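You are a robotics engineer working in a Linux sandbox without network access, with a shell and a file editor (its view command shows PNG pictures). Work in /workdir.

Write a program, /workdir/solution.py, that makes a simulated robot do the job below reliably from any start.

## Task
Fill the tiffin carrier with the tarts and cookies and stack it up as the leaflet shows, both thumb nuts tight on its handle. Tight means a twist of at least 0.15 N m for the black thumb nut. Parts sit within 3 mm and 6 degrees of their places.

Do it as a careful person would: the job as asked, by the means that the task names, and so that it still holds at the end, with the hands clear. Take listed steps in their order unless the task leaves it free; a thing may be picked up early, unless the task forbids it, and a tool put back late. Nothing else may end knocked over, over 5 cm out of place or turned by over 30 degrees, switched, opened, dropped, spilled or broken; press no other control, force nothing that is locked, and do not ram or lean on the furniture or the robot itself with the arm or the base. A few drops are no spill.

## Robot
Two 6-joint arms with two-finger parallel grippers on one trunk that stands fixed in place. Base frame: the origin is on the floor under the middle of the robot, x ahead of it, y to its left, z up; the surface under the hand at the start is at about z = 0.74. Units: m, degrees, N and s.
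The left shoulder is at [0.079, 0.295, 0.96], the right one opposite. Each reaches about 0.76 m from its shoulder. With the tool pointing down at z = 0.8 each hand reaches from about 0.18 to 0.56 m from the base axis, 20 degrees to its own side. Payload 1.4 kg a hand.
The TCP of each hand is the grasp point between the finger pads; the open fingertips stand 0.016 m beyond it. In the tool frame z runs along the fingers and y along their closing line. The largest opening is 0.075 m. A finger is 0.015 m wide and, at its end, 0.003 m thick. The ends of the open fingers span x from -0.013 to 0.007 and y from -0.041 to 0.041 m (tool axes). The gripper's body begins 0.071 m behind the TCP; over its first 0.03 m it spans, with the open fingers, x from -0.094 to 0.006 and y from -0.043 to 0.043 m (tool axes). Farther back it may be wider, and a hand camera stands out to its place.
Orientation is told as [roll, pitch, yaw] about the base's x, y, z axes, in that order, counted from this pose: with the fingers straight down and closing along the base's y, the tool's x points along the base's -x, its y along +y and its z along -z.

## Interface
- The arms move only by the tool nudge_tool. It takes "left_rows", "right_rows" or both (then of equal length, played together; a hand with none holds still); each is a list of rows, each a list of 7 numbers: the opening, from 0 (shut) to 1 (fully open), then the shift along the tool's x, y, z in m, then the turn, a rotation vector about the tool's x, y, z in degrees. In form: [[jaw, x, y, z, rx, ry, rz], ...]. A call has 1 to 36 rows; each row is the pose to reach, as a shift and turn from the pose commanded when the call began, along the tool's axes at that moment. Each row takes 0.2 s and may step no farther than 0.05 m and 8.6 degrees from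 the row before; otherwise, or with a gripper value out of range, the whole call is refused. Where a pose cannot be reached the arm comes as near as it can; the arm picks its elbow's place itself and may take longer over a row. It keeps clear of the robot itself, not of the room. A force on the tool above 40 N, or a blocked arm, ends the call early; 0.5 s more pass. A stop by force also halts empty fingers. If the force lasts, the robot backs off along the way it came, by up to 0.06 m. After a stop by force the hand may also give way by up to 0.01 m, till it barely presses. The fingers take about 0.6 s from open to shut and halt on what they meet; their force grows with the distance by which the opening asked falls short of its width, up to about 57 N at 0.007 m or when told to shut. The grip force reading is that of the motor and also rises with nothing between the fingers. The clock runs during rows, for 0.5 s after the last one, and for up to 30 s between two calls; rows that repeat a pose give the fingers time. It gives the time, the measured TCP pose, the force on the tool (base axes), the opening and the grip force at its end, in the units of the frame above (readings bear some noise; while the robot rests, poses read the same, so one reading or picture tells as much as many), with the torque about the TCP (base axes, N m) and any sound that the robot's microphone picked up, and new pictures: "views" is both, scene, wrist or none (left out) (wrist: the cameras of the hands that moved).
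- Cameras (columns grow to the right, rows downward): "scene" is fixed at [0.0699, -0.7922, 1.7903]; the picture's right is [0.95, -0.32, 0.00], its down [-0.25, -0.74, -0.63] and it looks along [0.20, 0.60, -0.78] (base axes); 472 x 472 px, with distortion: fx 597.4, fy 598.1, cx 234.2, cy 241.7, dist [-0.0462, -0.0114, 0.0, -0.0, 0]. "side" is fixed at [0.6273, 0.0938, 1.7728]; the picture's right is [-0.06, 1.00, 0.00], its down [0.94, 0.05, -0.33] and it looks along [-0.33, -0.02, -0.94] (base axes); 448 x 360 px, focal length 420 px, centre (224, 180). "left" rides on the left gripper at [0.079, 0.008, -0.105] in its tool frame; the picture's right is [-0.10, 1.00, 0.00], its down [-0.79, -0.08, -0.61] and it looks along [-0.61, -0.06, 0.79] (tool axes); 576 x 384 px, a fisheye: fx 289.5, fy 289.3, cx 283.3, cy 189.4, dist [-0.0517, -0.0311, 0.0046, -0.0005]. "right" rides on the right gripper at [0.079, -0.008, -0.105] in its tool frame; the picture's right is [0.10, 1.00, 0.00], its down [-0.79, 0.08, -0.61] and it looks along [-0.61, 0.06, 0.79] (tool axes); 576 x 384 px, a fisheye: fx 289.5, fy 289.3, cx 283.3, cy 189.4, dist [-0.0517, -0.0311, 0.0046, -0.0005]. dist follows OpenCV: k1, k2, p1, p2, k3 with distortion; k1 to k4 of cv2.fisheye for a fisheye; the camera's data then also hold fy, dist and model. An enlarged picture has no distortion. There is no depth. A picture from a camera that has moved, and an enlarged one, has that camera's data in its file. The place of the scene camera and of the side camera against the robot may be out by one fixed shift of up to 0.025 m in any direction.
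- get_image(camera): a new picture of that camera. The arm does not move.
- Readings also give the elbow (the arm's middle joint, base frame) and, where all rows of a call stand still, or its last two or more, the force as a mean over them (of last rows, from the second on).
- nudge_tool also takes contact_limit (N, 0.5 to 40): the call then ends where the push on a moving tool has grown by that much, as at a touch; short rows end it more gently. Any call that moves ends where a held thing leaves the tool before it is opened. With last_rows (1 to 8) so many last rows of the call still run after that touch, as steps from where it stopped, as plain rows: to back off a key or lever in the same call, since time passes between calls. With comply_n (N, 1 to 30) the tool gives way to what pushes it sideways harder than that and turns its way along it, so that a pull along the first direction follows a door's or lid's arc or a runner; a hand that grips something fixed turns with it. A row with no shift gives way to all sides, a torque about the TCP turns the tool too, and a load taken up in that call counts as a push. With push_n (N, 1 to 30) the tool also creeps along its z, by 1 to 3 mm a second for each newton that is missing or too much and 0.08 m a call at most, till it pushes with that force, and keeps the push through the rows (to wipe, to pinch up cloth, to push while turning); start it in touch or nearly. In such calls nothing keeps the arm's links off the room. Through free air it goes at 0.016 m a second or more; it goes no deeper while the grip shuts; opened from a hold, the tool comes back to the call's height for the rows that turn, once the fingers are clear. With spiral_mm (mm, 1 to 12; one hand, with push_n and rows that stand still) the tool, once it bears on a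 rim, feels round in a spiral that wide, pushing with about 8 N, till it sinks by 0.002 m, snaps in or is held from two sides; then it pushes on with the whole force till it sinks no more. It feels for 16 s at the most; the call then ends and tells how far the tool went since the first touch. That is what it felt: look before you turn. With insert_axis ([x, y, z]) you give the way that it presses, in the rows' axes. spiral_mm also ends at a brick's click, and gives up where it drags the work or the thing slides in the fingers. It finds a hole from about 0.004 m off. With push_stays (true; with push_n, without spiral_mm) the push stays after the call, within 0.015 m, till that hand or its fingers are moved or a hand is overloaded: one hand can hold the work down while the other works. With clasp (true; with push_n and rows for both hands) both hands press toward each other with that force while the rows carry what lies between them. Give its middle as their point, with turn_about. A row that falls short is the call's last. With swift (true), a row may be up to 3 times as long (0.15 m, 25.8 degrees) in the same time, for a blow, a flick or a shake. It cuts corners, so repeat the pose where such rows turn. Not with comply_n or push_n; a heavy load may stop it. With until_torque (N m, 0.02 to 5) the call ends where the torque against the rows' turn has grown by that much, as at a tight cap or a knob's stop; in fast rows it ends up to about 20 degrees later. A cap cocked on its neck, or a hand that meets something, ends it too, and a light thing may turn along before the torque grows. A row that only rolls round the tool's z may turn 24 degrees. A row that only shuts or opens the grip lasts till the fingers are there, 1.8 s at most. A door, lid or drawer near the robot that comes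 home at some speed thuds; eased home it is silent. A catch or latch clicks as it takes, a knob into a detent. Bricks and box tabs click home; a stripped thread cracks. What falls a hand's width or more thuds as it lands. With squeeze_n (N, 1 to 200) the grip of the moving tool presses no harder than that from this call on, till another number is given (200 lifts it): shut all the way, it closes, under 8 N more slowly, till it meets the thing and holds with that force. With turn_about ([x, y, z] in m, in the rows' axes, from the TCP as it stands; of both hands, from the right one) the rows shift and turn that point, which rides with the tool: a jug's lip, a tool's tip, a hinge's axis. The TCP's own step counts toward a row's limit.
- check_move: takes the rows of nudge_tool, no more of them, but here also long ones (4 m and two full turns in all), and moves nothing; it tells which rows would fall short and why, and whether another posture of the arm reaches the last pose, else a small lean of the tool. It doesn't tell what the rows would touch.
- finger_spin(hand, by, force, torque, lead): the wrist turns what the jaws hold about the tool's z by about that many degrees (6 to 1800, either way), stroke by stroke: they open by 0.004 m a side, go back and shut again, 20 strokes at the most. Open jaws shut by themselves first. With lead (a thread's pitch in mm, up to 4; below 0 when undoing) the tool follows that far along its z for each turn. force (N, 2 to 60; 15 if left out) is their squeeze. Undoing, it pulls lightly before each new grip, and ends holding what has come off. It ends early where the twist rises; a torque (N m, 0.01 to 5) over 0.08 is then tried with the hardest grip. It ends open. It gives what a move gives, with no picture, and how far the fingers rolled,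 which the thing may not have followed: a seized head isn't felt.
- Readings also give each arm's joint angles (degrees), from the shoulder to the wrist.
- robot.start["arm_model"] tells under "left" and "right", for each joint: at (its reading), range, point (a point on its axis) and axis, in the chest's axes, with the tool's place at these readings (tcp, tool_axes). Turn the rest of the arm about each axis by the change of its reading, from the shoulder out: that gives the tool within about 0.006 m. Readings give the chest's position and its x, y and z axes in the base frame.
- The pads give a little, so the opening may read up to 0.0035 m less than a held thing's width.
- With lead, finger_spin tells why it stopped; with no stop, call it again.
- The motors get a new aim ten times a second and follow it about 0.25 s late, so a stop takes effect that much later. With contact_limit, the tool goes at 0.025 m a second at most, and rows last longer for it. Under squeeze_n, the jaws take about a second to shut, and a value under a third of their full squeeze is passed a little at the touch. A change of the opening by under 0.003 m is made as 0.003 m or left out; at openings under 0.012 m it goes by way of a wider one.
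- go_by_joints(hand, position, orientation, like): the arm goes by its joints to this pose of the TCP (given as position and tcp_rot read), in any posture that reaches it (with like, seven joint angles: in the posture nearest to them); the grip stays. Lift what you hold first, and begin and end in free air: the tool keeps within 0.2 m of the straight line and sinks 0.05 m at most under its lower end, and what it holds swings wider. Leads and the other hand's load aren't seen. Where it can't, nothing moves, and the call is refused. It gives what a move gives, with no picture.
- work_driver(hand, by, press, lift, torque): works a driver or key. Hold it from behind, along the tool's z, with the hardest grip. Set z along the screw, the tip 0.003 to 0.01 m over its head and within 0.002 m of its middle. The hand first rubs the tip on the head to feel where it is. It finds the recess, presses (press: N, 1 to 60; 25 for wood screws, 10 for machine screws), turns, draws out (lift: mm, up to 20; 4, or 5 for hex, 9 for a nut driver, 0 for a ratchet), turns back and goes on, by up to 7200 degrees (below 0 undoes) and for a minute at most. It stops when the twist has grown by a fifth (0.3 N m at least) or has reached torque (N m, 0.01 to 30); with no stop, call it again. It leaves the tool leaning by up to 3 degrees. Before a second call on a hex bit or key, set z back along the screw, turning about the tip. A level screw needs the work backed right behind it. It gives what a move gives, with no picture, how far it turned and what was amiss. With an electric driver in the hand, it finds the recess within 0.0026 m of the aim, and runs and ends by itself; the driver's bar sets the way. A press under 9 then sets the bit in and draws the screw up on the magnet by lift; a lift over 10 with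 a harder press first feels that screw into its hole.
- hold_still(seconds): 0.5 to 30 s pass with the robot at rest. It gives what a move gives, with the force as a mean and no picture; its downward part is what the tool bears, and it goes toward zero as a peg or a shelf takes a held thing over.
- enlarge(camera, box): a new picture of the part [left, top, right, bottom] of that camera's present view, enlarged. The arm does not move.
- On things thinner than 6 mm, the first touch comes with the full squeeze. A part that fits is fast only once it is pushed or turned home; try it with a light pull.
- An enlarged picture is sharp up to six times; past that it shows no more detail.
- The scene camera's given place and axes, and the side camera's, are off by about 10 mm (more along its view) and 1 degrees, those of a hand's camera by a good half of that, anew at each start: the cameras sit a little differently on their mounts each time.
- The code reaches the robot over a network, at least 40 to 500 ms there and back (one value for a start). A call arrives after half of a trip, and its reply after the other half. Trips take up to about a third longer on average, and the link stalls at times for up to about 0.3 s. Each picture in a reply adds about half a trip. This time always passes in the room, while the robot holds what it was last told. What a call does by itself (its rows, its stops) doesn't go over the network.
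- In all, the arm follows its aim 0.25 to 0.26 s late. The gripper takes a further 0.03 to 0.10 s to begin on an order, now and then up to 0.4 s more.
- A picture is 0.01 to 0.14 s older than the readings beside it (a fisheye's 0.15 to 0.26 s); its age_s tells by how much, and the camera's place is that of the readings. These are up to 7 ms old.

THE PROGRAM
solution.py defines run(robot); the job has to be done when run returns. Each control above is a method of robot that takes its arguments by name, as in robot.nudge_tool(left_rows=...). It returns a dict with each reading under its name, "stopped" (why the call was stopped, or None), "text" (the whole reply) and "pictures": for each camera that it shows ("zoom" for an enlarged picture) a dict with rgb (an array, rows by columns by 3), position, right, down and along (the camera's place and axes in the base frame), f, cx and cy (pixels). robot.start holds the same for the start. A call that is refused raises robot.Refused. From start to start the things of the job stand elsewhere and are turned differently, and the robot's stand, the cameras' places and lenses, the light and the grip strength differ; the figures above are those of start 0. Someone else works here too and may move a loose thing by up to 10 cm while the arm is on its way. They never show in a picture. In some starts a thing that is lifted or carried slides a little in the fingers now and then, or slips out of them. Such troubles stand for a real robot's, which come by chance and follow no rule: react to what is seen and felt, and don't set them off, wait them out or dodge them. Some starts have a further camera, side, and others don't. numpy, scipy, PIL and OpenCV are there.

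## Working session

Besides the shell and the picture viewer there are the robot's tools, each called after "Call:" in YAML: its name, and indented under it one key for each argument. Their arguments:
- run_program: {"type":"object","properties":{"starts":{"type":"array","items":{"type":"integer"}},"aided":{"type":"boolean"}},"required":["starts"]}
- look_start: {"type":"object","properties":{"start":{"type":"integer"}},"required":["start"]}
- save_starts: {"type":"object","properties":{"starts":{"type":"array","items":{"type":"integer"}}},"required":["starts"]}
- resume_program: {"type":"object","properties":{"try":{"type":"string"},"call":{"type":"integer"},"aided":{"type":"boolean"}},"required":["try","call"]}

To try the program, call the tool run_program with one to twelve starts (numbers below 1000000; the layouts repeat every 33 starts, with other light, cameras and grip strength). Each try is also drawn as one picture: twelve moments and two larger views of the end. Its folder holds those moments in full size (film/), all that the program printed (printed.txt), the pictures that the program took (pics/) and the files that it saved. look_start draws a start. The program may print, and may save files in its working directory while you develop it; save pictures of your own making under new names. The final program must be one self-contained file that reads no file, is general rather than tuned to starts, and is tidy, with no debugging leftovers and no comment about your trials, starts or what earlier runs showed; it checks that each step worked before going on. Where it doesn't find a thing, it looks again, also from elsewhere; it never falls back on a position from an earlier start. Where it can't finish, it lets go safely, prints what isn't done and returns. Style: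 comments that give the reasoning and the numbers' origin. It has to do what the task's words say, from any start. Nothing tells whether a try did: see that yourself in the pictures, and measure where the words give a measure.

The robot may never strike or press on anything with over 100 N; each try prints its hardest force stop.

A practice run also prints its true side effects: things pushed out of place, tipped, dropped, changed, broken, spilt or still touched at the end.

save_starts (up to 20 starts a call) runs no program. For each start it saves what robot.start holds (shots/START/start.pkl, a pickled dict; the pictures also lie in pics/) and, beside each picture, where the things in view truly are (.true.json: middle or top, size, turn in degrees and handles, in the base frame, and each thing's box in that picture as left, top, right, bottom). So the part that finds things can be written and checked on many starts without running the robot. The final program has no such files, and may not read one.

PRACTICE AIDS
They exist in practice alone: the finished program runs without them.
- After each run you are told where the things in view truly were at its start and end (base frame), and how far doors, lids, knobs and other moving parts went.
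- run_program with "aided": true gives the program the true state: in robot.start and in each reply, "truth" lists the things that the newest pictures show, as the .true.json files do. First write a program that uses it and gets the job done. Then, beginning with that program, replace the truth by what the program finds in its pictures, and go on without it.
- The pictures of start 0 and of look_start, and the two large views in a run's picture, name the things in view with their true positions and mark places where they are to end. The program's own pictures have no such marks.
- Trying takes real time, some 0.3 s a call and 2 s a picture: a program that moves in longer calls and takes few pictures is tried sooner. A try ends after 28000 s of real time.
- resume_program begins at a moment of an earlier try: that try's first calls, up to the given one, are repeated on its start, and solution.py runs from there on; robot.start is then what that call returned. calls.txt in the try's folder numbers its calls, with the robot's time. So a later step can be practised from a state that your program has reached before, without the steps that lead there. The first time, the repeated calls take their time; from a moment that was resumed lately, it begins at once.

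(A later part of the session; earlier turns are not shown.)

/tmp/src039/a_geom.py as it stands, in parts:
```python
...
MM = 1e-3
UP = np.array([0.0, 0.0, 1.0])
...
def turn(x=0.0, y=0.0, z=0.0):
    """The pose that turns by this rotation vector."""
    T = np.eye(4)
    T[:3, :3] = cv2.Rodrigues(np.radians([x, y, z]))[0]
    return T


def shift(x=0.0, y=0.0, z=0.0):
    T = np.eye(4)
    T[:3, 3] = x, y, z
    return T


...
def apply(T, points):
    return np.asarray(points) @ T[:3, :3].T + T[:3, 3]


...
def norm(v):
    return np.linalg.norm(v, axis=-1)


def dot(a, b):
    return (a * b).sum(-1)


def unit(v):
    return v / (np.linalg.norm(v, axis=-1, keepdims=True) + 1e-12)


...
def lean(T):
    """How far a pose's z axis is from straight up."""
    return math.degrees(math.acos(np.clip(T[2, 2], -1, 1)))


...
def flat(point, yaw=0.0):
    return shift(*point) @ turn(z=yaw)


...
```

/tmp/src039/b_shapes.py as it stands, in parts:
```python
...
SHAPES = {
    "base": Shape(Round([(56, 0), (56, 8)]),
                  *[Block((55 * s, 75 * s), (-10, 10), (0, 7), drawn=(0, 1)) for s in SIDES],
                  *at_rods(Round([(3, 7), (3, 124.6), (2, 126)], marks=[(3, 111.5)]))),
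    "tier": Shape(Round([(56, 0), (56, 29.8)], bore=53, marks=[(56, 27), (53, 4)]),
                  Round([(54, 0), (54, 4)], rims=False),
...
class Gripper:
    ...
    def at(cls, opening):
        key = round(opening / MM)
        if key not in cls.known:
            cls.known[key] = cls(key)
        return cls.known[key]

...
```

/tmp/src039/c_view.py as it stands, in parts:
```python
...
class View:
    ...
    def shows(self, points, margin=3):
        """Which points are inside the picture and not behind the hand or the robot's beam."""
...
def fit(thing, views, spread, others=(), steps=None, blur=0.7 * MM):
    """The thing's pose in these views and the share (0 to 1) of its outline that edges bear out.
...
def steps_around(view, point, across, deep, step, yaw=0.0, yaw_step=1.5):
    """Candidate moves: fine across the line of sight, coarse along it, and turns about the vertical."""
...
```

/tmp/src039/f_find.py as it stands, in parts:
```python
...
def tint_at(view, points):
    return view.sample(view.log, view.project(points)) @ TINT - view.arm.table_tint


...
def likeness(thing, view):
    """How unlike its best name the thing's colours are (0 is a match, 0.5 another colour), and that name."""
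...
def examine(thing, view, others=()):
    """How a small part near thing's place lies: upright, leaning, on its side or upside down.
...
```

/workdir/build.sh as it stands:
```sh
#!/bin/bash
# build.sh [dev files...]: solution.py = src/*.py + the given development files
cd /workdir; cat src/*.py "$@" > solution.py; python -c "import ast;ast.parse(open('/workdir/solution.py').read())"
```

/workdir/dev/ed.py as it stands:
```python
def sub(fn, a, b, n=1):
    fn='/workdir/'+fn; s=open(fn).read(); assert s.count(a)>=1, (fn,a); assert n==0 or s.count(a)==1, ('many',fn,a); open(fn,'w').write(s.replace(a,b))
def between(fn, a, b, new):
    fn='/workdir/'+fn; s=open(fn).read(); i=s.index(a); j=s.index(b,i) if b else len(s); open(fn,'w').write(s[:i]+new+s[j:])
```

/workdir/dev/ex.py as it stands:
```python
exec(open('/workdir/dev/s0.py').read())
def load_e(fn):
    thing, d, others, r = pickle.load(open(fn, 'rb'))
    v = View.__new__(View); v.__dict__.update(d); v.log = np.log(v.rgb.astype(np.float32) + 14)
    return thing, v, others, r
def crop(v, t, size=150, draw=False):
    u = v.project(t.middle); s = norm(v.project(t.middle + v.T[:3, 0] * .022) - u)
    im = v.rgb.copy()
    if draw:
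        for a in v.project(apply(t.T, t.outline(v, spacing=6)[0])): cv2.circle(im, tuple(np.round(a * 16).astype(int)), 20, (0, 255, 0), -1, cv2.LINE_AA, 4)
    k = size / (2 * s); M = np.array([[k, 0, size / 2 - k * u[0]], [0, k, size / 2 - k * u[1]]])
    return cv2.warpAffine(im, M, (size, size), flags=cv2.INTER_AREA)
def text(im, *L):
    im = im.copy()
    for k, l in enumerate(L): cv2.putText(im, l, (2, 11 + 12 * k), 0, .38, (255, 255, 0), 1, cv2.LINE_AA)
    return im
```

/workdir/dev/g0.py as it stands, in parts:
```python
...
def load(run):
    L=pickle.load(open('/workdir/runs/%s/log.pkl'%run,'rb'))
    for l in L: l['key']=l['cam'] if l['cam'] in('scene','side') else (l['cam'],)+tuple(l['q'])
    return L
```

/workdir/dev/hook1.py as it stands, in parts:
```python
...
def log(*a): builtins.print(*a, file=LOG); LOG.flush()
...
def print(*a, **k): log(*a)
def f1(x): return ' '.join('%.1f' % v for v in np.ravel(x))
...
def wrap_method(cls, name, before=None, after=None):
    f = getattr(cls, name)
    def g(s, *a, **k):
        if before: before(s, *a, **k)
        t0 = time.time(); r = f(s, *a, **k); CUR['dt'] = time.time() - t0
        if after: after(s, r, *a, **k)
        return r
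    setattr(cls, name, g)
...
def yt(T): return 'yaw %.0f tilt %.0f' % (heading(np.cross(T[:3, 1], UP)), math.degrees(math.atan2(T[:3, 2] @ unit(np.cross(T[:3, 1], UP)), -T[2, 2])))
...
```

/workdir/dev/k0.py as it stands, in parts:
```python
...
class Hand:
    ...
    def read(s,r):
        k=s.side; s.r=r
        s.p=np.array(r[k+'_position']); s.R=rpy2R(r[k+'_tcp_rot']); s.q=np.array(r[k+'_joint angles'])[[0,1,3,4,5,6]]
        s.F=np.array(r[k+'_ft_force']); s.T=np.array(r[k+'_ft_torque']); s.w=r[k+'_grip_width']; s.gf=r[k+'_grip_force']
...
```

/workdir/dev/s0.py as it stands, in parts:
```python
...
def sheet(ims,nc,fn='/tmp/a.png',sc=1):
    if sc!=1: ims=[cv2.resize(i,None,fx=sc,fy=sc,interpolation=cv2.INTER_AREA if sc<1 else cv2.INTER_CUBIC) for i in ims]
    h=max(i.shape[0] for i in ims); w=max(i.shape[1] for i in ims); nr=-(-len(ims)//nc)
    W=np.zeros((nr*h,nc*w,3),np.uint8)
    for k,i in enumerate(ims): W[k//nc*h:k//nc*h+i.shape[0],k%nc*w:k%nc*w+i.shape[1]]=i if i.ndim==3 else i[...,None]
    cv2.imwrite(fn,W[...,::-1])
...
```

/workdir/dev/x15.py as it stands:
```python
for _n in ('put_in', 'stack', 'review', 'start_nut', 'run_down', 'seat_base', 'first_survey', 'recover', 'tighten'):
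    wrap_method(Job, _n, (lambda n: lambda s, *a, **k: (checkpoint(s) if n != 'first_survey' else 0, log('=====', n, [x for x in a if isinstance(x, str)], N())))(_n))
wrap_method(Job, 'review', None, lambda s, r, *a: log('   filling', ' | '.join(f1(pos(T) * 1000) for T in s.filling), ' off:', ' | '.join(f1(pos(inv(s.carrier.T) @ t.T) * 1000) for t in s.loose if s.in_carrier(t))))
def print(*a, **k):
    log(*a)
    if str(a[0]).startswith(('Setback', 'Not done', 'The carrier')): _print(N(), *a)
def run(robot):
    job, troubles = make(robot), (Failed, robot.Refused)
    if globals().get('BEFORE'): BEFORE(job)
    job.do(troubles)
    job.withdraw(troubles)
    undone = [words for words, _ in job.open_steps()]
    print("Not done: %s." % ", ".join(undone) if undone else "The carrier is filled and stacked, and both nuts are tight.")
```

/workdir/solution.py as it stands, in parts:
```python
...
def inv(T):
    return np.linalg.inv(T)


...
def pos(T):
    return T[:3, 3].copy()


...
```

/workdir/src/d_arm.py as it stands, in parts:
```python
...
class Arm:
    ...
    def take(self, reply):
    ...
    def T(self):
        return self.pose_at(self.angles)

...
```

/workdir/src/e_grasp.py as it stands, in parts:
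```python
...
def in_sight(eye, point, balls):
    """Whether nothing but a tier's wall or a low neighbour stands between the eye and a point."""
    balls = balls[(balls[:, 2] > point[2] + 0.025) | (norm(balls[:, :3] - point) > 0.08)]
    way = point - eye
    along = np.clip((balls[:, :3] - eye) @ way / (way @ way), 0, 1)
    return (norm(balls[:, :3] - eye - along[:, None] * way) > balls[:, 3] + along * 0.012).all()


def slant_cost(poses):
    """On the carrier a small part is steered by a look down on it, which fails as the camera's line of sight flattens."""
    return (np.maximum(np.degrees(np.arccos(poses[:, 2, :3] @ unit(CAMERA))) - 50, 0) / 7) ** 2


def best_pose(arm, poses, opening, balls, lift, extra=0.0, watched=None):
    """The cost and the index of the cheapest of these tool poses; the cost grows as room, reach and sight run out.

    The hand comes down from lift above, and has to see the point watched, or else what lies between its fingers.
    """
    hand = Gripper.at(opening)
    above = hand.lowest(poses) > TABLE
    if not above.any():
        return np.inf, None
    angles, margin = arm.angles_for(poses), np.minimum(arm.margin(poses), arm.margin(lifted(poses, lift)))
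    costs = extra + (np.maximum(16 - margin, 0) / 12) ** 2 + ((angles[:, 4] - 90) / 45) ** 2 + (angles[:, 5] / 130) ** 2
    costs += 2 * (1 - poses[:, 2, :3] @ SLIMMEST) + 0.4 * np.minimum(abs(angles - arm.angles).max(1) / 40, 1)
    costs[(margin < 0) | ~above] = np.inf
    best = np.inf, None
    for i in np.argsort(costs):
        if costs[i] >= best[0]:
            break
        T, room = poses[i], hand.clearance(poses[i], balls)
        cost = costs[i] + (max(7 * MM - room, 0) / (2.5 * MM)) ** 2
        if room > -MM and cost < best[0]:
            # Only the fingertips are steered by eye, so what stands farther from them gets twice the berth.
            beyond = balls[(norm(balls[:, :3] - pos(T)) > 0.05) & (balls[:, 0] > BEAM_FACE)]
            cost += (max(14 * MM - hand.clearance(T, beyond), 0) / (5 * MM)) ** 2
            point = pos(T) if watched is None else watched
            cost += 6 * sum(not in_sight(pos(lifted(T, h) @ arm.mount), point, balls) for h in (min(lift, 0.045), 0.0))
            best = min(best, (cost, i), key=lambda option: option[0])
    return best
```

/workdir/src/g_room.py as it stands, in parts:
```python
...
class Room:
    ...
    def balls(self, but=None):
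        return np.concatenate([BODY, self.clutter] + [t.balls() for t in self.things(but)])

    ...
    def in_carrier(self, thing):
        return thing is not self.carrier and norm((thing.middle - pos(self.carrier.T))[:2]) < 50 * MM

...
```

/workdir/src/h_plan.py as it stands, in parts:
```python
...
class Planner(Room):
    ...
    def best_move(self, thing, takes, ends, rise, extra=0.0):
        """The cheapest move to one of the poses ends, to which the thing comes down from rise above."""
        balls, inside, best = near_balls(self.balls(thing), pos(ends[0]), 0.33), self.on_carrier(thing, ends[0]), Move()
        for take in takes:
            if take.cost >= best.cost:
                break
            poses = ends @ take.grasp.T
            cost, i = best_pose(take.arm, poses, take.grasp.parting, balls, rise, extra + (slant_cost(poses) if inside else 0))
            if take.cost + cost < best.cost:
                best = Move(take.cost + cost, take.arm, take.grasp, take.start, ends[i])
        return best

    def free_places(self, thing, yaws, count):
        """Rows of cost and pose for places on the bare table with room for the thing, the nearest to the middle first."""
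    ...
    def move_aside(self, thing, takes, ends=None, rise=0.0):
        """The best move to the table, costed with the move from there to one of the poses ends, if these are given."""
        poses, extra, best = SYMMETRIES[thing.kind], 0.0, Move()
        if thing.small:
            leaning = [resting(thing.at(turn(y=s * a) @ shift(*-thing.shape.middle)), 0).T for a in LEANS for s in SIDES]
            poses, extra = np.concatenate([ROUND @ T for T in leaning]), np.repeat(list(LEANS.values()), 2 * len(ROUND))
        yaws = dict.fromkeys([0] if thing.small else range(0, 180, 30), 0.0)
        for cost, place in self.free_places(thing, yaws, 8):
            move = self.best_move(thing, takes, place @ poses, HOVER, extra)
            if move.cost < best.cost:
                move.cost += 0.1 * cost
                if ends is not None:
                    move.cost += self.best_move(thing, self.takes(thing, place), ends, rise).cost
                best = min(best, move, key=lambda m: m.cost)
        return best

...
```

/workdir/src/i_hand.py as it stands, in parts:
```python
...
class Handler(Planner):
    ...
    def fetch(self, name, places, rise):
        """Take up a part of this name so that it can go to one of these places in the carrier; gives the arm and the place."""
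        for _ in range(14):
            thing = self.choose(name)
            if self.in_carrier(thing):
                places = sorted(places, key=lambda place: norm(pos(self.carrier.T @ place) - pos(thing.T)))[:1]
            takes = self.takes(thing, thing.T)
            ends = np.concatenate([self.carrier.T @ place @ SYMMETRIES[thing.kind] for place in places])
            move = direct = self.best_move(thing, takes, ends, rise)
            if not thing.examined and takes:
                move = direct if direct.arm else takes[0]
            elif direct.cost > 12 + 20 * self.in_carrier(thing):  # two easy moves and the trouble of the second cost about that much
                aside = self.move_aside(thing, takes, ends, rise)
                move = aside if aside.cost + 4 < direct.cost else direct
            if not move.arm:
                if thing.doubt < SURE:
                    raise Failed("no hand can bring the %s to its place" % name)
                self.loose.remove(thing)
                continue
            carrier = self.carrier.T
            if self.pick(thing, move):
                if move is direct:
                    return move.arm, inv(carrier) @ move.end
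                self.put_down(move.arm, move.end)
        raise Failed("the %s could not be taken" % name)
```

View /tmp/a.png

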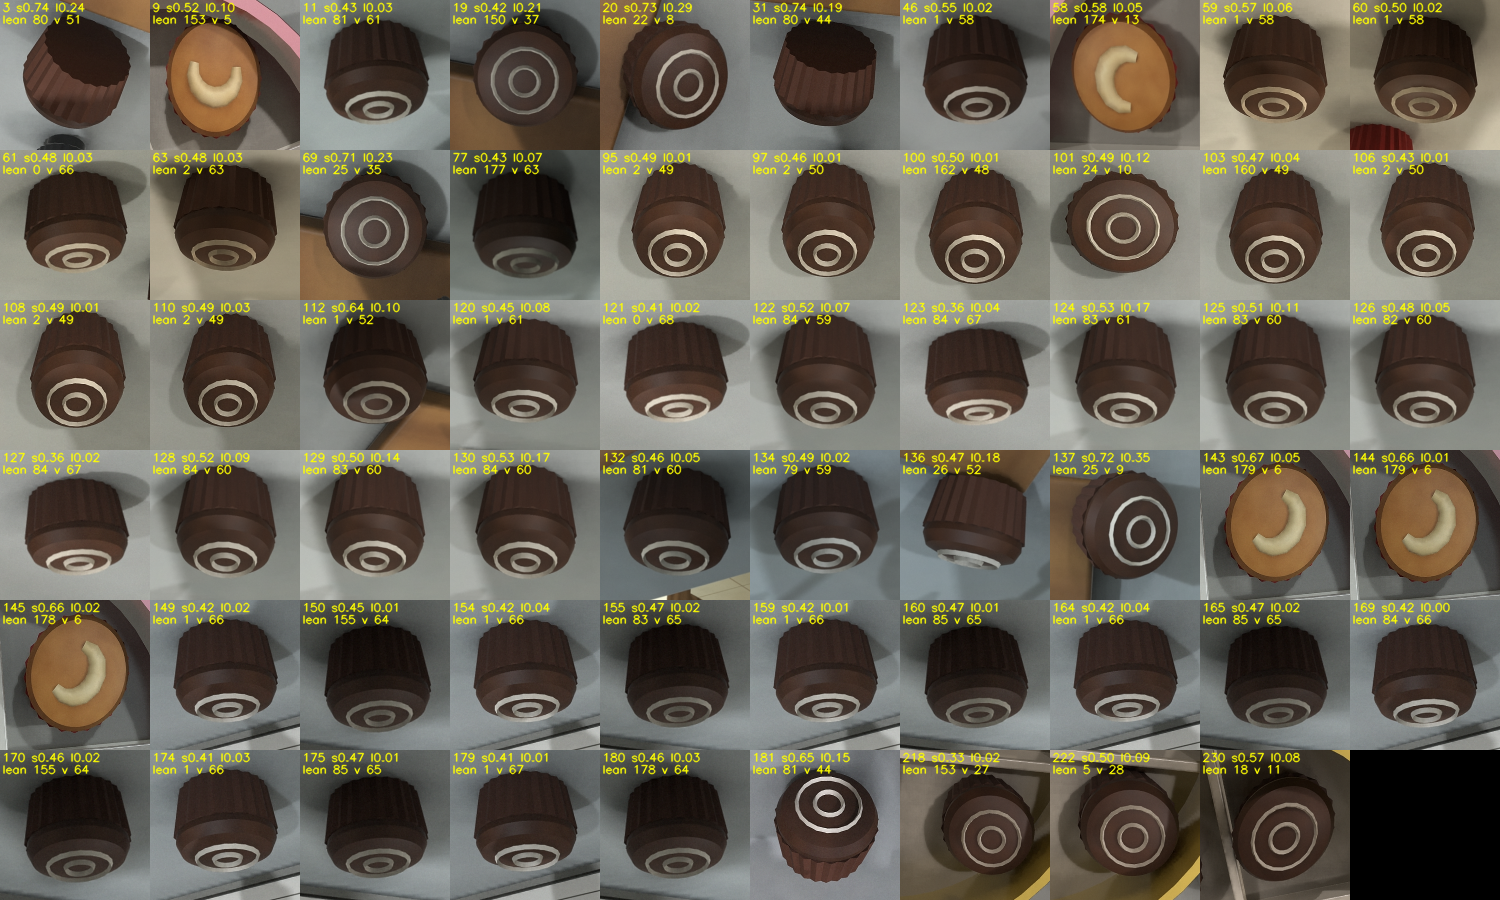

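```bash
cd /workdir && cat /tmp/p0.txt /tmp/p1.txt | sort -n | cut -c1-420; cat > /tmp/t2.py <<'EOF'
exec(open('/workdir/dev/ex.py').read())
C = pickle.load(open('/tmp/choc.pkl', 'rb')); ims = []
for i in (11, 46, 77, 100, 122, 124, 127, 150, 160, 180, 19, 218):
    thing, v, others, r = load_e(C[i][0]); ims.append(text(crop(v, r[0], 240, True), '%d lean %.0f facing %.2f' % (i, lean(r[0].T), r[0].T[:3, 2] @ unit(v.eye - r[0].middle))))
for i in (11, 46, 77, 100, 122, 124, 127, 150, 160, 180, 19, 218):
    thing, v, others, r = load_e(C[i][0]); u = r[0].at(flat(r[0].middle) @ shift(*-r[0].shape.middle))
    u.T, s = fit(u, [v], [4 * MM] * 3 + [1] * 3, others, steps_around(v, u.middle, 6 * MM, 6 * MM, MM)); ims.append(text(crop(v, u, 240, True), '%d %.2f %.2f' % (i, s, likeness(u, v)[0])))
sheet(ims, 6)
EOF
OMP_NUM_THREADS=1 python /tmp/t2.py
```

```text
0 [440.  50.]    grLt10:3 piRt20:8 piRt-10:11 piRt20:9 piRt10:11 yeLt20:8 chRt20:8 chLt20:8 chRt20:8 chRt20:8 piLt20:1 caRt20:6 caRt10:7 caRt-0:7 caRt10:9 liLt20:1 haRt30:1 nuLt10:1 nuRt20:2 stroke [105.0, 105.0] 35s
1 [414. 101.]    grLt0:2 piLt20:8 piRt30:13 piRt20:9 piRt10:11 yeLt10:1 chRt20:7 chRt20:8 chLt-10:13 chLt20:11 piLt10:1 caRt20:8 caLt20:6 caLt0:7 caLt20:7 liLt10:1 haLt20:1 nuLt10:1 [margin -10] [margin -7] nuLt-35:4 [margin -7] [margin -6] stroke [105.0, 105.0] 78s
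2 [516.  82.]  [3, 4, 4, 2, 1, 1]  grLt20:4 piRt20:13 piR>:10 piLt20:9 piLt10:12 piLt30:16 yeLt20:1 chLt20:7 chR>:9 chRt20:8 chR>:10 chLt20:9 chR>:13 chLt10:11 piLt40:8 caLt10:6 caLt-0:6 caR>:10 caLt30:9 caR>:11 caLt10:10 liLt30:1 haLt30:1 nuR>:3 nuLt20:2 nuRt-20:4 [margin -4] stroke [97.5, 105.0] 102s
3 [586. -12.] [580.   0.] [2, 4, 4, 2, 1, 1]  baL>:6 grLt40:4 piR>:14 piLt20:13 piR>:16 piRt20:15 piR>:19 piLt30:17 [margin -4] piRt40:27(542,-160 yaw 0 tilt 40) yeRt40:2 chLt20:7 chRt30:16 chRt40:20 chLt40:20 piLt40:8 caR>:9 caLt20:8 caRt30:18 caRt40:21 caLt40:20 liLt40:2 haLt40:2 nuLt-30:4 [margin -4] nuRt30:7 stroke [82.5, 75.0] 139s
4 [541.  99.]    grLt20:4 piLt20:8 piR>:12 piLt10:10 piR>:17 piLt10:11 piLt30:16 yeLt20:2 chLt20:7 chR>:9 chLt20:8 chLt30:13 chR>:11 chLt20:8 piLt30:2 caLt10:6 caR>:8 caLt0:7 caLt20:9 caLt10:10 liLt20:1 haLt30:1 nuLt10:2 [margin -7] nuLt-20:3 stroke [105.0, 90.0] 97s
5 [488. 101.] [460. 128.] [3, 4, 4, 2, 1, 1]  baL>:4 grLt0:2 piR>:10 piLt20:9 piLt20:9 piLt-0:10 piLt-0:10 yeLt0:1 chLt10:11 chLt20:8 chLt20:8 chLt10:10 piLt30:1 caL>:7 caLt20:6 caLt-0:6 caLt20:7 caLt20:9 liLt10:1 haLt30:1 nuLt10:1 nuLt0:1 stroke [105.0, 105.0] 72s
6 [479.  95.]  [3, 4, 3, 2, 1, 1]  grLt0:2 piLt20:8 piRt30:13 piR>:11 piLt0:10 piRt30:20 yeLt10:1 chLt20:7 chR>:9 chRt20:7 chLt10:10 chR>:9 chLt20:8 piLt20:1 caR>:8 caLt20:6 caRt20:7 caLt20:7 caLt0:10 liLt10:1 haLt10:1 nuRt20:2 nuLt10:1 stroke [105.0, 105.0] 134s
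7 [442.  63.]  [4, 3, 4, 2, 1, 1]  grLt10:3 piRt20:8 piRt20:10 piRt10:10 piRt-0:12 yeLt10:1 chLt20:8 chLt20:7 chRt20:8 chLt10:11 piLt10:1 caRt10:8 caRt0:7 caLt20:8 caRt20:9 liLt10:1 haLt20:3 nuRt-10:2 nuLt10:1 stroke [105.0, 105.0] 37s
9 [486.  91.]    grLt10:9 piR>:10 piLt20:9 piLt20:9 piLt-0:10 piLt10:11 yeLt10:1 chLt20:7 chLt20:10 chRt20:11 chLt20:8 piLt10:1 caR>:7 caLt20:6 caLt-0:6 caRt20:7 caR>:7 caLt20:6 liLt20:1 haLt30:1 nuLt-30:7 nuLt20:2 stroke [105.0, 105.0] 83s
```

View /tmp/a.png

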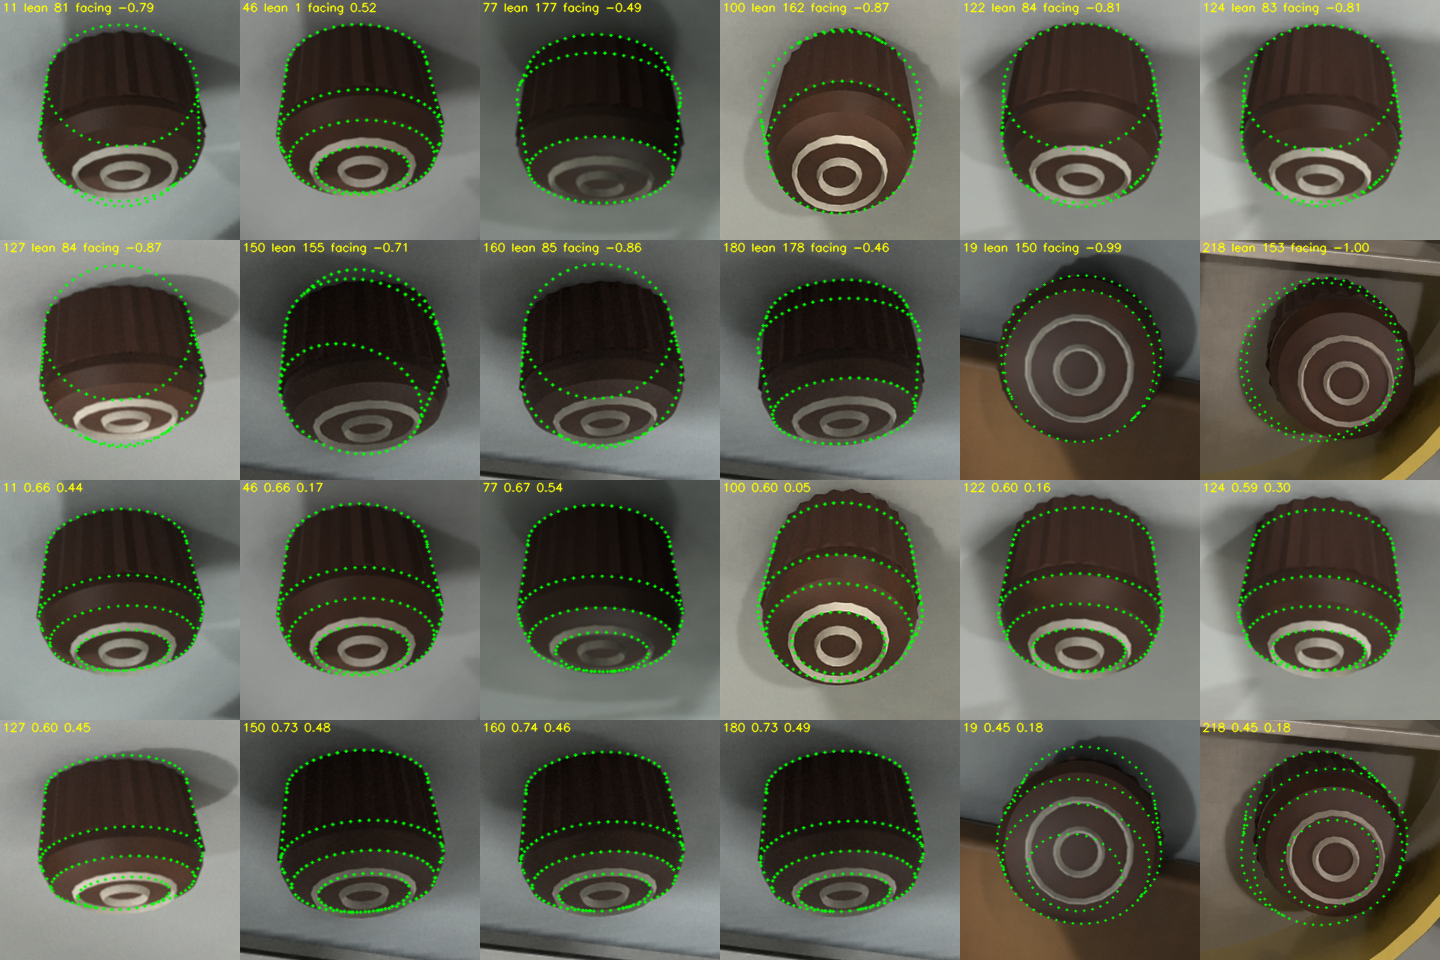

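```bash
cd /workdir && cat > /tmp/e3.py <<'EOF'
import sys; sys.path.insert(0,'/workdir/dev')
from ed import *
between('src/f_find.py', '# Circles on a small part', 'def examine', '''# Bands round a small part (their radii and heights, and the surface's normal there, outward and upward)
# and each kind's hue on them: its underside, its wall, the rim of its top and the middle of its top.
BANDS = (np.arange(2, 12.1, 2), 0, 0, -1), (13.9, np.arange(2, 12.1, 2), 1, -0.14), (11, 19, 0.4, 1), (1.5, 20.3, 0, 1)
HUES = {"pineapple": ((0.15, -0.9), (0.15, -0.9), (0.24, -0.64), (0.55, -0.81)), "chocolate": ((0.27, -0.11),) * 4,
        "cashew": ((0.85, -0.03), (0.85, -0.03), (0.36, -0.49), (0.36, -0.49)), "nut": ((0.0, 0.0),) * 4}
OUTWARD = np.array([turn(z=yaw)[:3, 0] for yaw in np.arange(32) * 360 / 32])


def band_points(thing, view, radii, heights, outward, upward):
    """A band's points (along it by across it), and which of them face the camera."""
    points = (np.reshape(radii, (-1, 1)) * OUTWARD[:, None] + np.reshape(heights, (-1, 1)) * UP) * MM
    points = apply(thing.T, points * thing.shape.high / SHAPES["pastry"].high)
    normals = unit(outward * OUTWARD + upward * UP) @ thing.T[:3, :3].T
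    return points, view.shows(points) & (dot(normals[:, None], unit(view.eye - points)) > 0.3)


def icing_misfit(thing, view):
    """A chocolate tart is one brown all over, but for a thin white ring of 9.5 mm radius on its top."""
    def on_white_line(points):
        steps = 1.5 * MM * OUTWARD[::4] @ view.T[:3, :3].T
        around = tint_at(view, points[..., None, :] + steps)[..., 2]
        return tint_at(view, points)[..., 2] - np.maximum(around[..., :4], around[..., 4:]).min(-1) > 0.3

    points, facing = band_points(thing, view, np.arange(7, 12, 0.5), 19.8, 0.2, 1)
    missing = (facing.all(1) & ~on_white_line(points).any(1)).sum() / max(facing.all(1).sum(), 12)
    bare = np.concatenate([points[facing] for points, facing in (band_points(thing, view, *band) for band in BANDS[:2])])
    return min(missing + (on_white_line(bare).sum() / 10 if len(bare) else 0), 1)


def likeness(thing, view):
    """How unlike its best name the thing's colours are (0 is a match, 0.5 another colour), and that name."""
    misfits = {name: [] for name in HUES if (name == "nut") == (thing.kind == "nut")}
    for k, band in enumerate(BANDS):
        points, facing = band_points(thing, view, *band)
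        if facing.mean() > 0.1:
            hue = np.median(tint_at(view, points[facing])[:, :2], 0)
            for name in misfits:
                misfits[name].append(norm(hue - HUES[name][k]) / (norm(HUES[name][k]) + 0.3))
    misfit, name = min((np.mean(found or 1.0), name) for name, found in misfits.items())
    return misfit + (0.4 * icing_misfit(thing, view) if name == "chocolate" else 0), name


''')
EOF
python /tmp/e3.py; cat > /tmp/t3.py <<'EOF'
exec(open('/workdir/dev/ex.py').read())
R = {}
fns = [f for f in sorted(glob.glob('/workdir/runs/*/e_*.pkl'))]
for fn in fns:
    try: thing, v, others, r = load_e(fn)
    except Exception as e: continue
    if r[1] < .25 and hash(fn) % 6: continue
    if r[0].name != 'chocolate' and r[2] > .15 and lean(r[0].T) < 8 and hash(fn) % 5: continue
    n = examine(thing, v, others)
    R[fn] = (r[0].name, lean(r[0].T), r[1], r[2]), (n[0].name, lean(n[0].T), n[1], n[2]), crop(v, n[0] if n[1] > .3 else thing)
pickle.dump(R, open('/tmp/R.pkl', 'wb')); print(len(R))
EOF
time OMP_NUM_THREADS=1 python /tmp/t3.py
```

```text
465
real	4m38.267s
user	3m4.888s
sys	0m1.308s
```

```bash
cd /workdir && cat > /tmp/t4.py <<'EOF'
exec(open('/workdir/dev/ex.py').read())
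R = pickle.load(open('/tmp/R.pkl', 'rb'))
B = [(fn, o, n, im) for fn, (o, n, im) in R.items() if (n[2] > .27 and (n[1] > 12 or n[3] < .12 or n[2] < .45)) or (o[2] > .3 and n[2] < .3) or (o[2] > .3 and o[0] != n[0])]
print(len(B)); pickle.dump([b[0] for b in B], open('/tmp/B.pkl', 'wb'))
sheet([text(im, '%d %s %.0f' % (i, n[0][:4], n[1]), 's%.2f l%.2f' % n[2:], *[''] * 9, 'old %s %.0f %.2f' % (o[0][:4], o[1], o[2])) for i, (fn, o, n, im) in enumerate(B[:80])], 10)
c = np.array([n[2:] for o, n, im in R.values() if n[0] == 'chocolate' and n[2] > .3]); print(np.percentile(c, [1, 5, 25, 50], axis=0))
print(np.sort([n[2] for o, n, im in R.values() if o[2] < .25])[-8:])
EOF
OMP_NUM_THREADS=1 python /tmp/t4.py; cat /tmp/p0.txt /tmp/p1.txt | sort -n | cut -c1-420 | tail -n +9
```

```text
126
[[0.43 0.07]
 [0.48 0.15]
 [0.66 0.28]
 [0.74 0.34]]
[0.16 0.18 0.19 0.19 0.19 0.21 0.22 0.23]
8 [538.  44.]  [4, 3, 4, 2, 1, 1]  grLt30:3 piR>:11 piLt20:10 [margin -4] piR>:12 piLt10:11 piR>:11 piLt-0:11 piR>:13 piLt10:11 yeLt20:1 chR>:18 chLt20:8 chRt20:7 chLt-0:13 chR>:13 chLt30:12 piLt40:8 caLt10:6 caLt0:7 caR>:10 caLt30:9 caLt-0:12 liLt30:1 haLt30:2 nuLt20:2 nuRt-20:3 stroke [105.0, 90.0] 198s
9 [486.  91.]    grLt10:9 piR>:10 piLt20:9 piLt20:9 piLt-0:10 piLt10:11 yeLt10:1 chLt20:7 chLt20:10 chRt20:11 chLt20:8 piLt10:1 caR>:7 caLt20:6 caLt-0:6 caRt20:7 caR>:7 caLt20:6 liLt20:1 haLt30:1 nuLt-30:7 nuLt20:2 stroke [105.0, 105.0] 83s
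11 [444. -48.]    grLt20:4 piRt20:8 piRt20:9 piRt0:10 piRt-10:14 yeRt10:1 chRt20:7 chRt10:10 chRt20:8 chRt20:8 piLt40:2 caRt20:6 caRt0:9 caRt-0:6 caRt20:7 liLt20:1 haRt10:1 nuRt-10:2 nuRt-10:2 stroke [105.0, 105.0] 56s
13 [506.  97.]    grLt10:3 piRt20:13 piLt20:8 piLt20:13 piLt10:11 yeLt10:1 chRt20:8 chL>:11 chLt20:8 chR>:9 chLt20:8 chLt20:10 piLt10:1 caLt20:6 caLt20:6 caRt20:10 caLt10:8 liLt20:1 haLt10:1 nuLt0:1 nuLt20:2 stroke [105.0, 82.5] 150s
```

View /tmp/a.png

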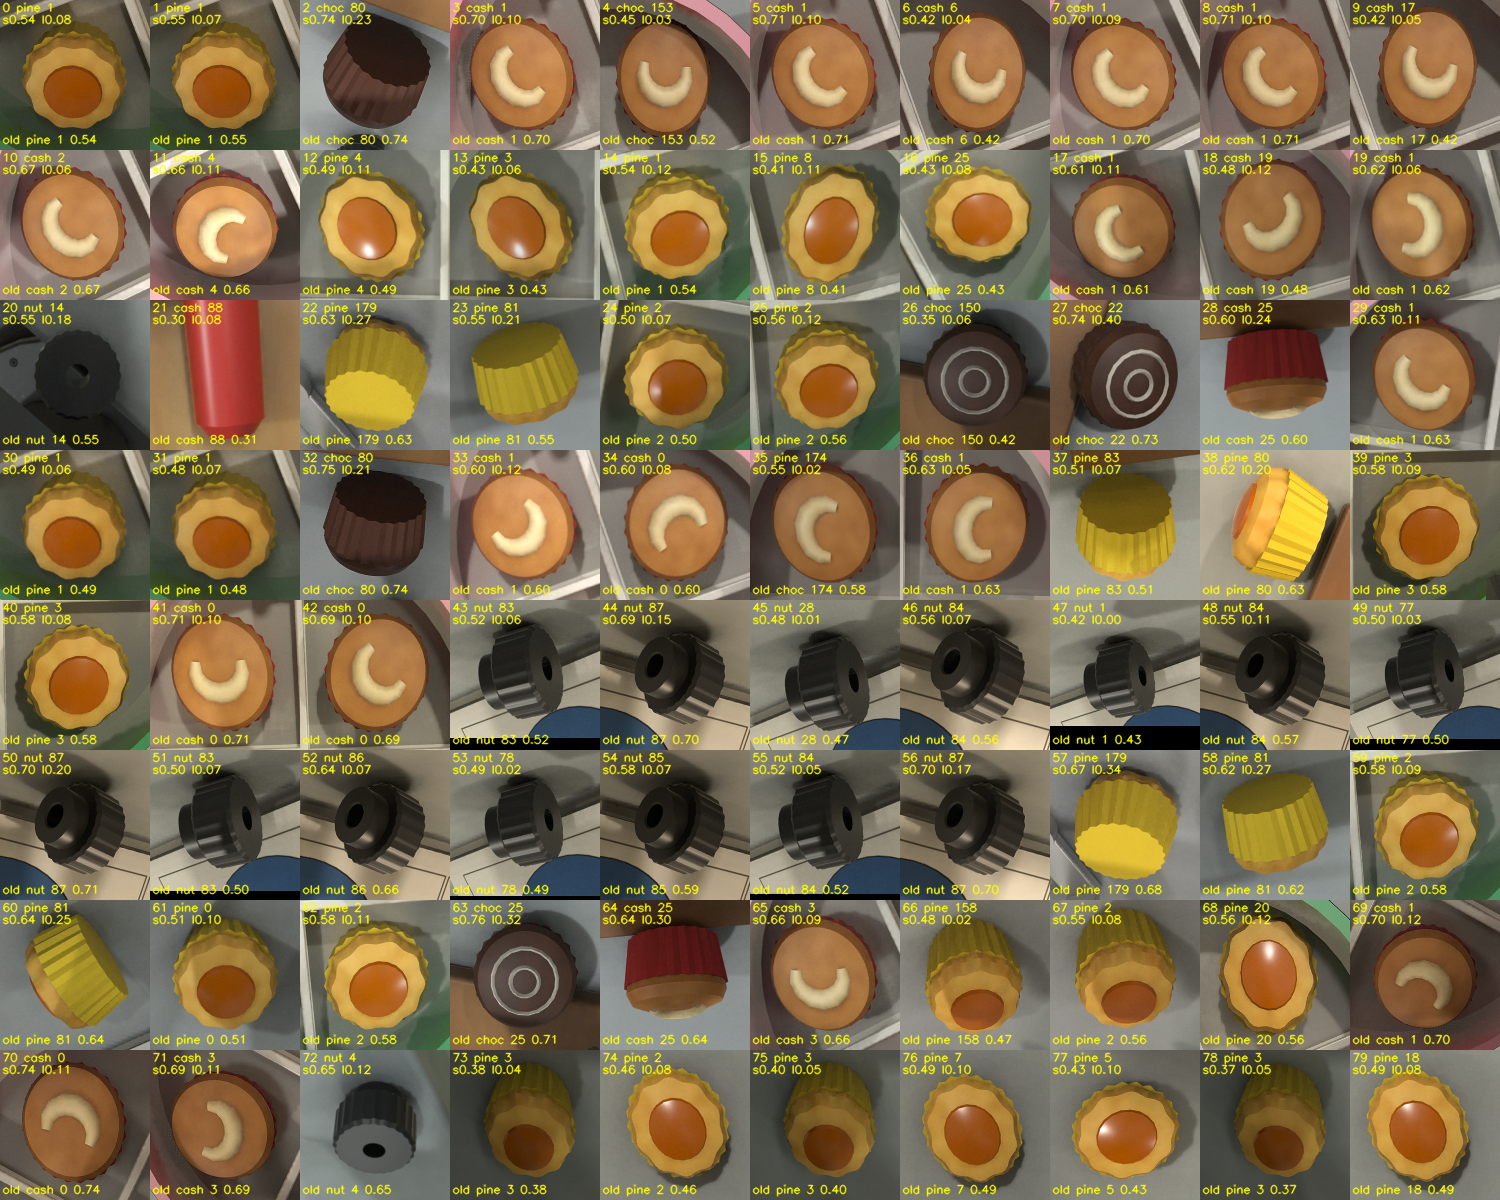

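```bash
cd /workdir && kill -- -$(cat /tmp/bash_jobs.1000/47a51fb914a9/pid); ls /tmp/J*.pkl | wc -l; cat > /tmp/e4.py <<'EOF'
import sys; sys.path.insert(0,'/workdir/dev')
from ed import *
sub('src/f_find.py', "BANDS = (np.arange(2, 12.1, 2), 0, 0, -1)", "BANDS = (np.arange(2, 10.1, 2), 0, 0, -1)")
sub('src/f_find.py', '''            hue = np.median(tint_at(view, points[facing])[:, :2], 0)
            for name in misfits:
                misfits[name].append(norm(hue - HUES[name][k]) / (norm(HUES[name][k]) + 0.3))
''', '''            hues = tint_at(view, points[facing])[:, :2]
            hue = np.median(hues, 0)
            mottle = 2 * norm(hues - hue).mean() if k == 0 else 0  # unlike any top, an underside is plain
            for name in misfits:
                misfits[name].append(norm(hue - HUES[name][k]) / (norm(HUES[name][k]) + 0.3) + mottle)
''')
sub('src/e_grasp.py', "def best_pose(arm, poses, opening, balls, lift, extra=0.0, watched=None):", "def best_pose(arm, poses, opening, balls, lift, extra=0.0, watched=None, most=np.inf):")
sub('src/e_grasp.py', '''    best = np.inf, None
    for i in np.argsort(costs):
        if costs[i] >= best[0]:
            break
''', '''    best = np.inf, None
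    for i in np.argsort(costs):
        if costs[i] >= most:
            break
''')
sub('src/e_grasp.py', "if room > -MM and cost < best[0]:", "if room > -MM and cost < most:")
sub('src/e_grasp.py', "            best = min(best, (cost, i), key=lambda option: option[0])\n", "            if cost < most:\n                best, most = (cost, i), cost\n")
sub('src/e_grasp.py', "or else what lies between its fingers.\n", "or else what lies between its fingers.\n    Poses that cost more than most are passed over.\n")
sub('src/h_plan.py', '''            cost, i = best_pose(take.arm, poses, take.grasp.parting, balls, rise, extra + (slant_cost(poses) if inside else 0))
            if take.cost + cost < best.cost:
''', '''            costs = extra + (slant_cost(poses) if inside else 0)
            cost, i = best_pose(take.arm, poses, take.grasp.parting, balls, rise, costs, most=best.cost - take.cost)
            if i is not None:
''')
sub('src/i_hand.py', "direct.cost > 12 + 20 * self.in_carrier(thing)", "direct.cost > 17 + 20 * self.in_carrier(thing)")
sub('src/i_hand.py', "aside.cost + 4 < direct.cost", "aside.cost + 7 < direct.cost")
EOF
python /tmp/e4.py; export OMP_NUM_THREADS=1; python -m cProfile -o /tmp/prof dev/plan.py 8 | cut -c1-500; python - <<'EOF'
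import pstats; pstats.Stats('/tmp/prof').sort_stats('cumtime').print_stats(22)
EOF
```

```text
33
8 [538.  44.]  [4, 3, 4, 2, 1, 1]  grLt30:3 piRt30:15 piRt30:18 piRt20:12 piR>:13 piLt20:10 [margin -4] yeLt20:1 chR>:18 chLt20:8 chRt20:7 chLt-0:13 chR>:13 chLt30:12 piLt40:8 caLt10:6 caLt0:7 caR>:10 caLt30:9 caLt-0:12 liLt30:1 haLt30:2 nuLt20:2 nuRt-20:3 stroke [105.0, 90.0] 65s
Mon Dec 28 01:17:23 2026    /tmp/prof

         15625758 function calls (15610694 primitive calls) in 65.196 seconds

   Ordered by: cumulative time
   List reduced from 2378 to 22 due to restriction <22>

   ncalls  tottime  percall  cumtime  percall filename:lineno(function)
    381/1    0.004    0.000   65.197   65.197 {built-in method builtins.exec}
        1    0.001    0.001   65.197   65.197 dev/plan.py:1(<module>)
       19    0.002    0.000   61.826    3.254 src:1764(fetch)
       15    0.000    0.000   60.778    4.052 src:1947(fill)
       12    0.001    0.000   60.650    5.054 src:1890(put_in)
    26684    2.198    0.000   58.661    0.002 src:862(best_pose)
       77    0.110    0.001   43.354    0.563 src:1525(takes)
        5    0.004    0.001   41.127    8.225 src:1567(move_aside)
    67928   11.546    0.000   34.261    0.001 src:328(clearance)
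      117    0.035    0.000   15.868    0.136 src:1538(best_move)
   746195   15.511    0.000   15.511    0.000 {method 'reduce' of 'numpy.ufunc' objects}
    67928   14.402    0.000   14.402    0.000 {method 'reduceat' of 'numpy.ufunc' objects}
    14381    0.020    0.000   13.574    0.001 {built-in method builtins.sum}
    43125    0.076    0.000   13.554    0.000 src:887(<genexpr>)
    28750    7.546    0.000   13.000    0.000 src:849(in_sight)
   175769    0.142    0.000    8.600    0.000 src:52(norm)
    36907    0.203    0.000    7.056    0.000 src:688(angles_for)
    36907    1.572    0.000    6.289    0.000 src:625(solve)
       67    0.001    0.000    5.077    0.076 src:1421(route)
       67    0.012    0.000    5.000    0.075 src:1398(way_to)
       63    0.001    0.000    4.958    0.079 src:1432(go)
```

```bash
cd /workdir && python - <<'EOF'
import sys; sys.path.insert(0,'/workdir/dev')
from ed import *
sub('src/e_grasp.py', "balls = balls[(balls[:, 2] > point[2] + 0.025) | (norm(balls[:, :3] - point) > 0.08)]", "balls = balls[::3][(balls[::3, 2] > point[2] + 0.025) | (norm(balls[::3, :3] - point) > 0.08)]") if False else None
sub('src/h_plan.py', "self.free_places(thing, yaws, 8):", "self.free_places(thing, yaws, 5 if thing.small else 8):")
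EOF
export OMP_NUM_THREADS=1; (python dev/plan.py 3 12 17 23 26 > /tmp/p0.txt 2>&1 & python dev/plan.py 10 14 16 27 29 31 32 > /tmp/p1.txt 2>&1; wait); cat /tmp/p0.txt /tmp/p1.txt | sort -n | cut -c1-520
```

```text
3 [586. -12.] [580.   0.] [2, 4, 4, 2, 1, 1]  baL>:6 grLt40:4 piRt20:18 piR>:14 piLt20:13 piR>:19 piLt30:17 [margin -4] piRt40:27(542,-160 yaw 0 tilt 40) yeRt40:2 chLt20:7 chRt30:16 chRt40:20 chLt40:20 piLt40:8 caR>:9 caLt20:8 caRt30:18 caRt40:21 caLt40:20 liLt40:2 haLt40:2 nuLt-30:4 [margin -4] nuRt30:7 stroke [82.5, 75.0] 48s
10 [520. -18.]  [3, 4, 4, 2, 1, 1]  grLt30:4 piL>:12 piLt20:11 piR>:12 piRt-0:11 piRt20:16 piRt30:16 yeLt30:2 chLt20:7 chRt20:7 chR>:13 chRt30:11 chRt-0:13 [margin -3] piLt30:1 caR>:8 caLt10:7 caRt20:7 caR>:10 caRt30:9 caRt20:10 liLt30:2 haLt30:1 nuRt20:2 nuLt20:2 stroke [90.0, 105.0] 44s
12 [609.  92.] [572.  96.]   baL>:8 grLt30:4 piLt10:11 piLt20:11 piR>:12 piLt-0:11 piLt30:17 yeLt30:2 chLt20:9 chR>:9 chLt20:8 chLt-0:12 chLt30:14 piLt30:1 caRt30:15 [margin -4] caR>:7 caLt10:7 caLt30:9 caR>:13 caLt30:12 liLt30:1 haL>:2 haLt30:1 nuLt20:2 nuLt-30:5 [margin -4] stroke [90.0, 82.5] 40s
14 [494.  10.] [436.   8.]   baL>:2 grLt10:3 piRt20:8 piRt20:9 piRt-0:11 piRt-0:12 yeRt10:1 chRt20:7 chRt-0:9 chRt20:8 chRt20:9 piLt20:1 caRt30:9 caLt20:5 caRt-0:6 caRt-0:7 liLt20:1 haRt30:1 nuRt0:2 nuLt10:1 stroke [105.0, 105.0] 32s
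16 [457. 139.] [412. 136.] [3, 4, 4, 2, 1, 1]  baL>:4 grLt0:2 piLt20:9 piLt-0:10 piLt20:12 piLt-0:11 yeLt10:1 chLt20:8 chLt20:7 chRt20:9 chLt10:10 piLt20:1 caRt20:7 caLt0:7 caLt20:7 caLt10:7 liLt10:1 haLt20:4 nuLt10:1 nuLt30:7 stroke [105.0, 105.0] 41s
17 [539. -47.]    grLt40:9 piRt10:10 piR>:24 piRt-0:11 piRt10:12 piRt30:14 yeRt20:2 chRt30:11 chRt20:7 chRt20:8 chRt-0:15 piLt52:10 caRt20:7 caRt0:7 caR>:10 caRt30:9 caRt-0:16 [margin -4] liLt40:2 haRt30:1 nuR>:35(711,-36 yaw 40 tilt 55) nuRt20:2 nuLt-20:4 [margin -4] stroke [90.0, 97.5] 32s
23 [626. 140.] [348. 128.]   baL>:6 grLt0:2 piR>:10 piLt20:9 piR>:16 piLt20:9 piRt20:10 piRt10:11 yeLt20:1 chR>:9 chLt20:8 chRt10:9 chLt-10:15 chLt20:13 piLt40:6 caRt20:6 caRt10:7 caLt20:7 caRt10:7 liLt20:1 haLt10:1 nuLt10:1 nuLt-20:2 stroke [105.0, 105.0] 66s
26 [562. 106.] [524.  96.] [4, 3, 4, 2, 1, 1]  baL>:5 grLt30:4 piLt20:9 piLt10:13 piRt20:16 piLt20:16 yeLt20:1 chLt20:8 chLt20:8 chR>:9 chLt20:9 chR>:13 chLt10:11 piLt20:1 caLt30:9 caRt30:16 caR>:7 caLt10:6 caR>:11 caLt10:10 liLt20:1 haLt30:2 nuLt20:2 nuLt-20:3 stroke [97.5, 90.0] 46s
27 [532. 139.]    grLt20:4 piLt20:8 piLt20:10 piLt10:13 piLt10:14 yeLt20:2 chLt30:13 chLt20:7 chLt20:8 chL>:12 chLt20:10 piLt40:8 caR>:7 caLt10:6 caR>:8 caLt0:7 caLt30:9 FAILED no hand can bring the cashew to its place [('cashew', [706.0, 11.0])] 33s
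29 [445.   4.] [428.   8.]   baL>:1 grLt40:9 piRt20:8 piRt20:9 piRt-0:10 piRt-10:16 yeRt10:1 chLt20:8 chLt20:9 chRt20:10 chRt-0:10 piLt20:1 caRt20:6 caRt30:9 caRt-0:7 caRt-0:7 liLt10:1 haRt20:2 nuRt10:1 nuRt-20:3 [margin -7] stroke [105.0, 105.0] 38s
31 [501. -19.] [436.  16.]   baL>:1 grLt0:2 piRt20:9 piRt-0:11 piLt20:8 piRt10:10 yeRt10:1 chRt-0:9 chRt20:8 chRt20:11 chRt10:9 piLt10:1 caRt20:6 caRt-0:6 caRt20:7 caRt20:8 liLt10:1 haRt30:1 nuLt0:1 nuRt10:1 stroke [105.0, 105.0] 35s
32 [468. -56.] [436. -40.]   baR>:2 grLt20:4 piRt20:8 piLt20:8 piLt20:9 piRt-0:12 yeRt10:1 chRt20:7 chRt20:9 chRt20:10 chR>:10 chLt20:8 piLt20:2 caRt-10:10 caRt20:5 caRt-0:7 caRt0:6 liLt20:1 haRt30:2 nuRt-20:3 nuRt10:1 stroke [105.0, 105.0] 40s
```

```bash
cd /workdir && cat >> dev/hook1.py <<'EOF'
wrap_method(Handler, 'let_go', lambda s, a: a.load.kind == 'pastry' and s.in_carrier(a.load) and log('      SET %s %s %s' % (a.load.name, f1(pos(inv(s.carrier.T) @ a.load.T) * 1000), yt(a.T))))
wrap_method(Job, 'put_in', None, lambda s, r, *a: s.filling and log('      AFTER', f1(pos(s.filling[-1]) * 1000)))
EOF
./build.sh dev/hook0.py dev/hook1.py dev/x15.py; python - <<'EOF'
import ast,builtins
src=open('/workdir/solution.py').read(); t=ast.parse(src)
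names={n.id for n in ast.walk(t) if isinstance(n,ast.Name) and isinstance(n.ctx,ast.Load)}
defs={n.id for n in ast.walk(t) if isinstance(n,ast.Name) and not isinstance(n.ctx,ast.Load)}|{n.name for n in ast.walk(t) if isinstance(n,(ast.FunctionDef,ast.ClassDef))}|{n.arg for n in ast.walk(t) if isinstance(n,ast.arg)}|{(a.asname or a.name) for n in ast.walk(t) if isinstance(n,(ast.Import,ast.ImportFrom)) for a in n.names}|set(dir(builtins))|{n.name for n in ast.walk(t) if isinstance(n,ast.ExceptHandler)}
print(names-defs)
EOF
grep -n "rows=" src/*.py
```

```text
{'BEFORE'}
```

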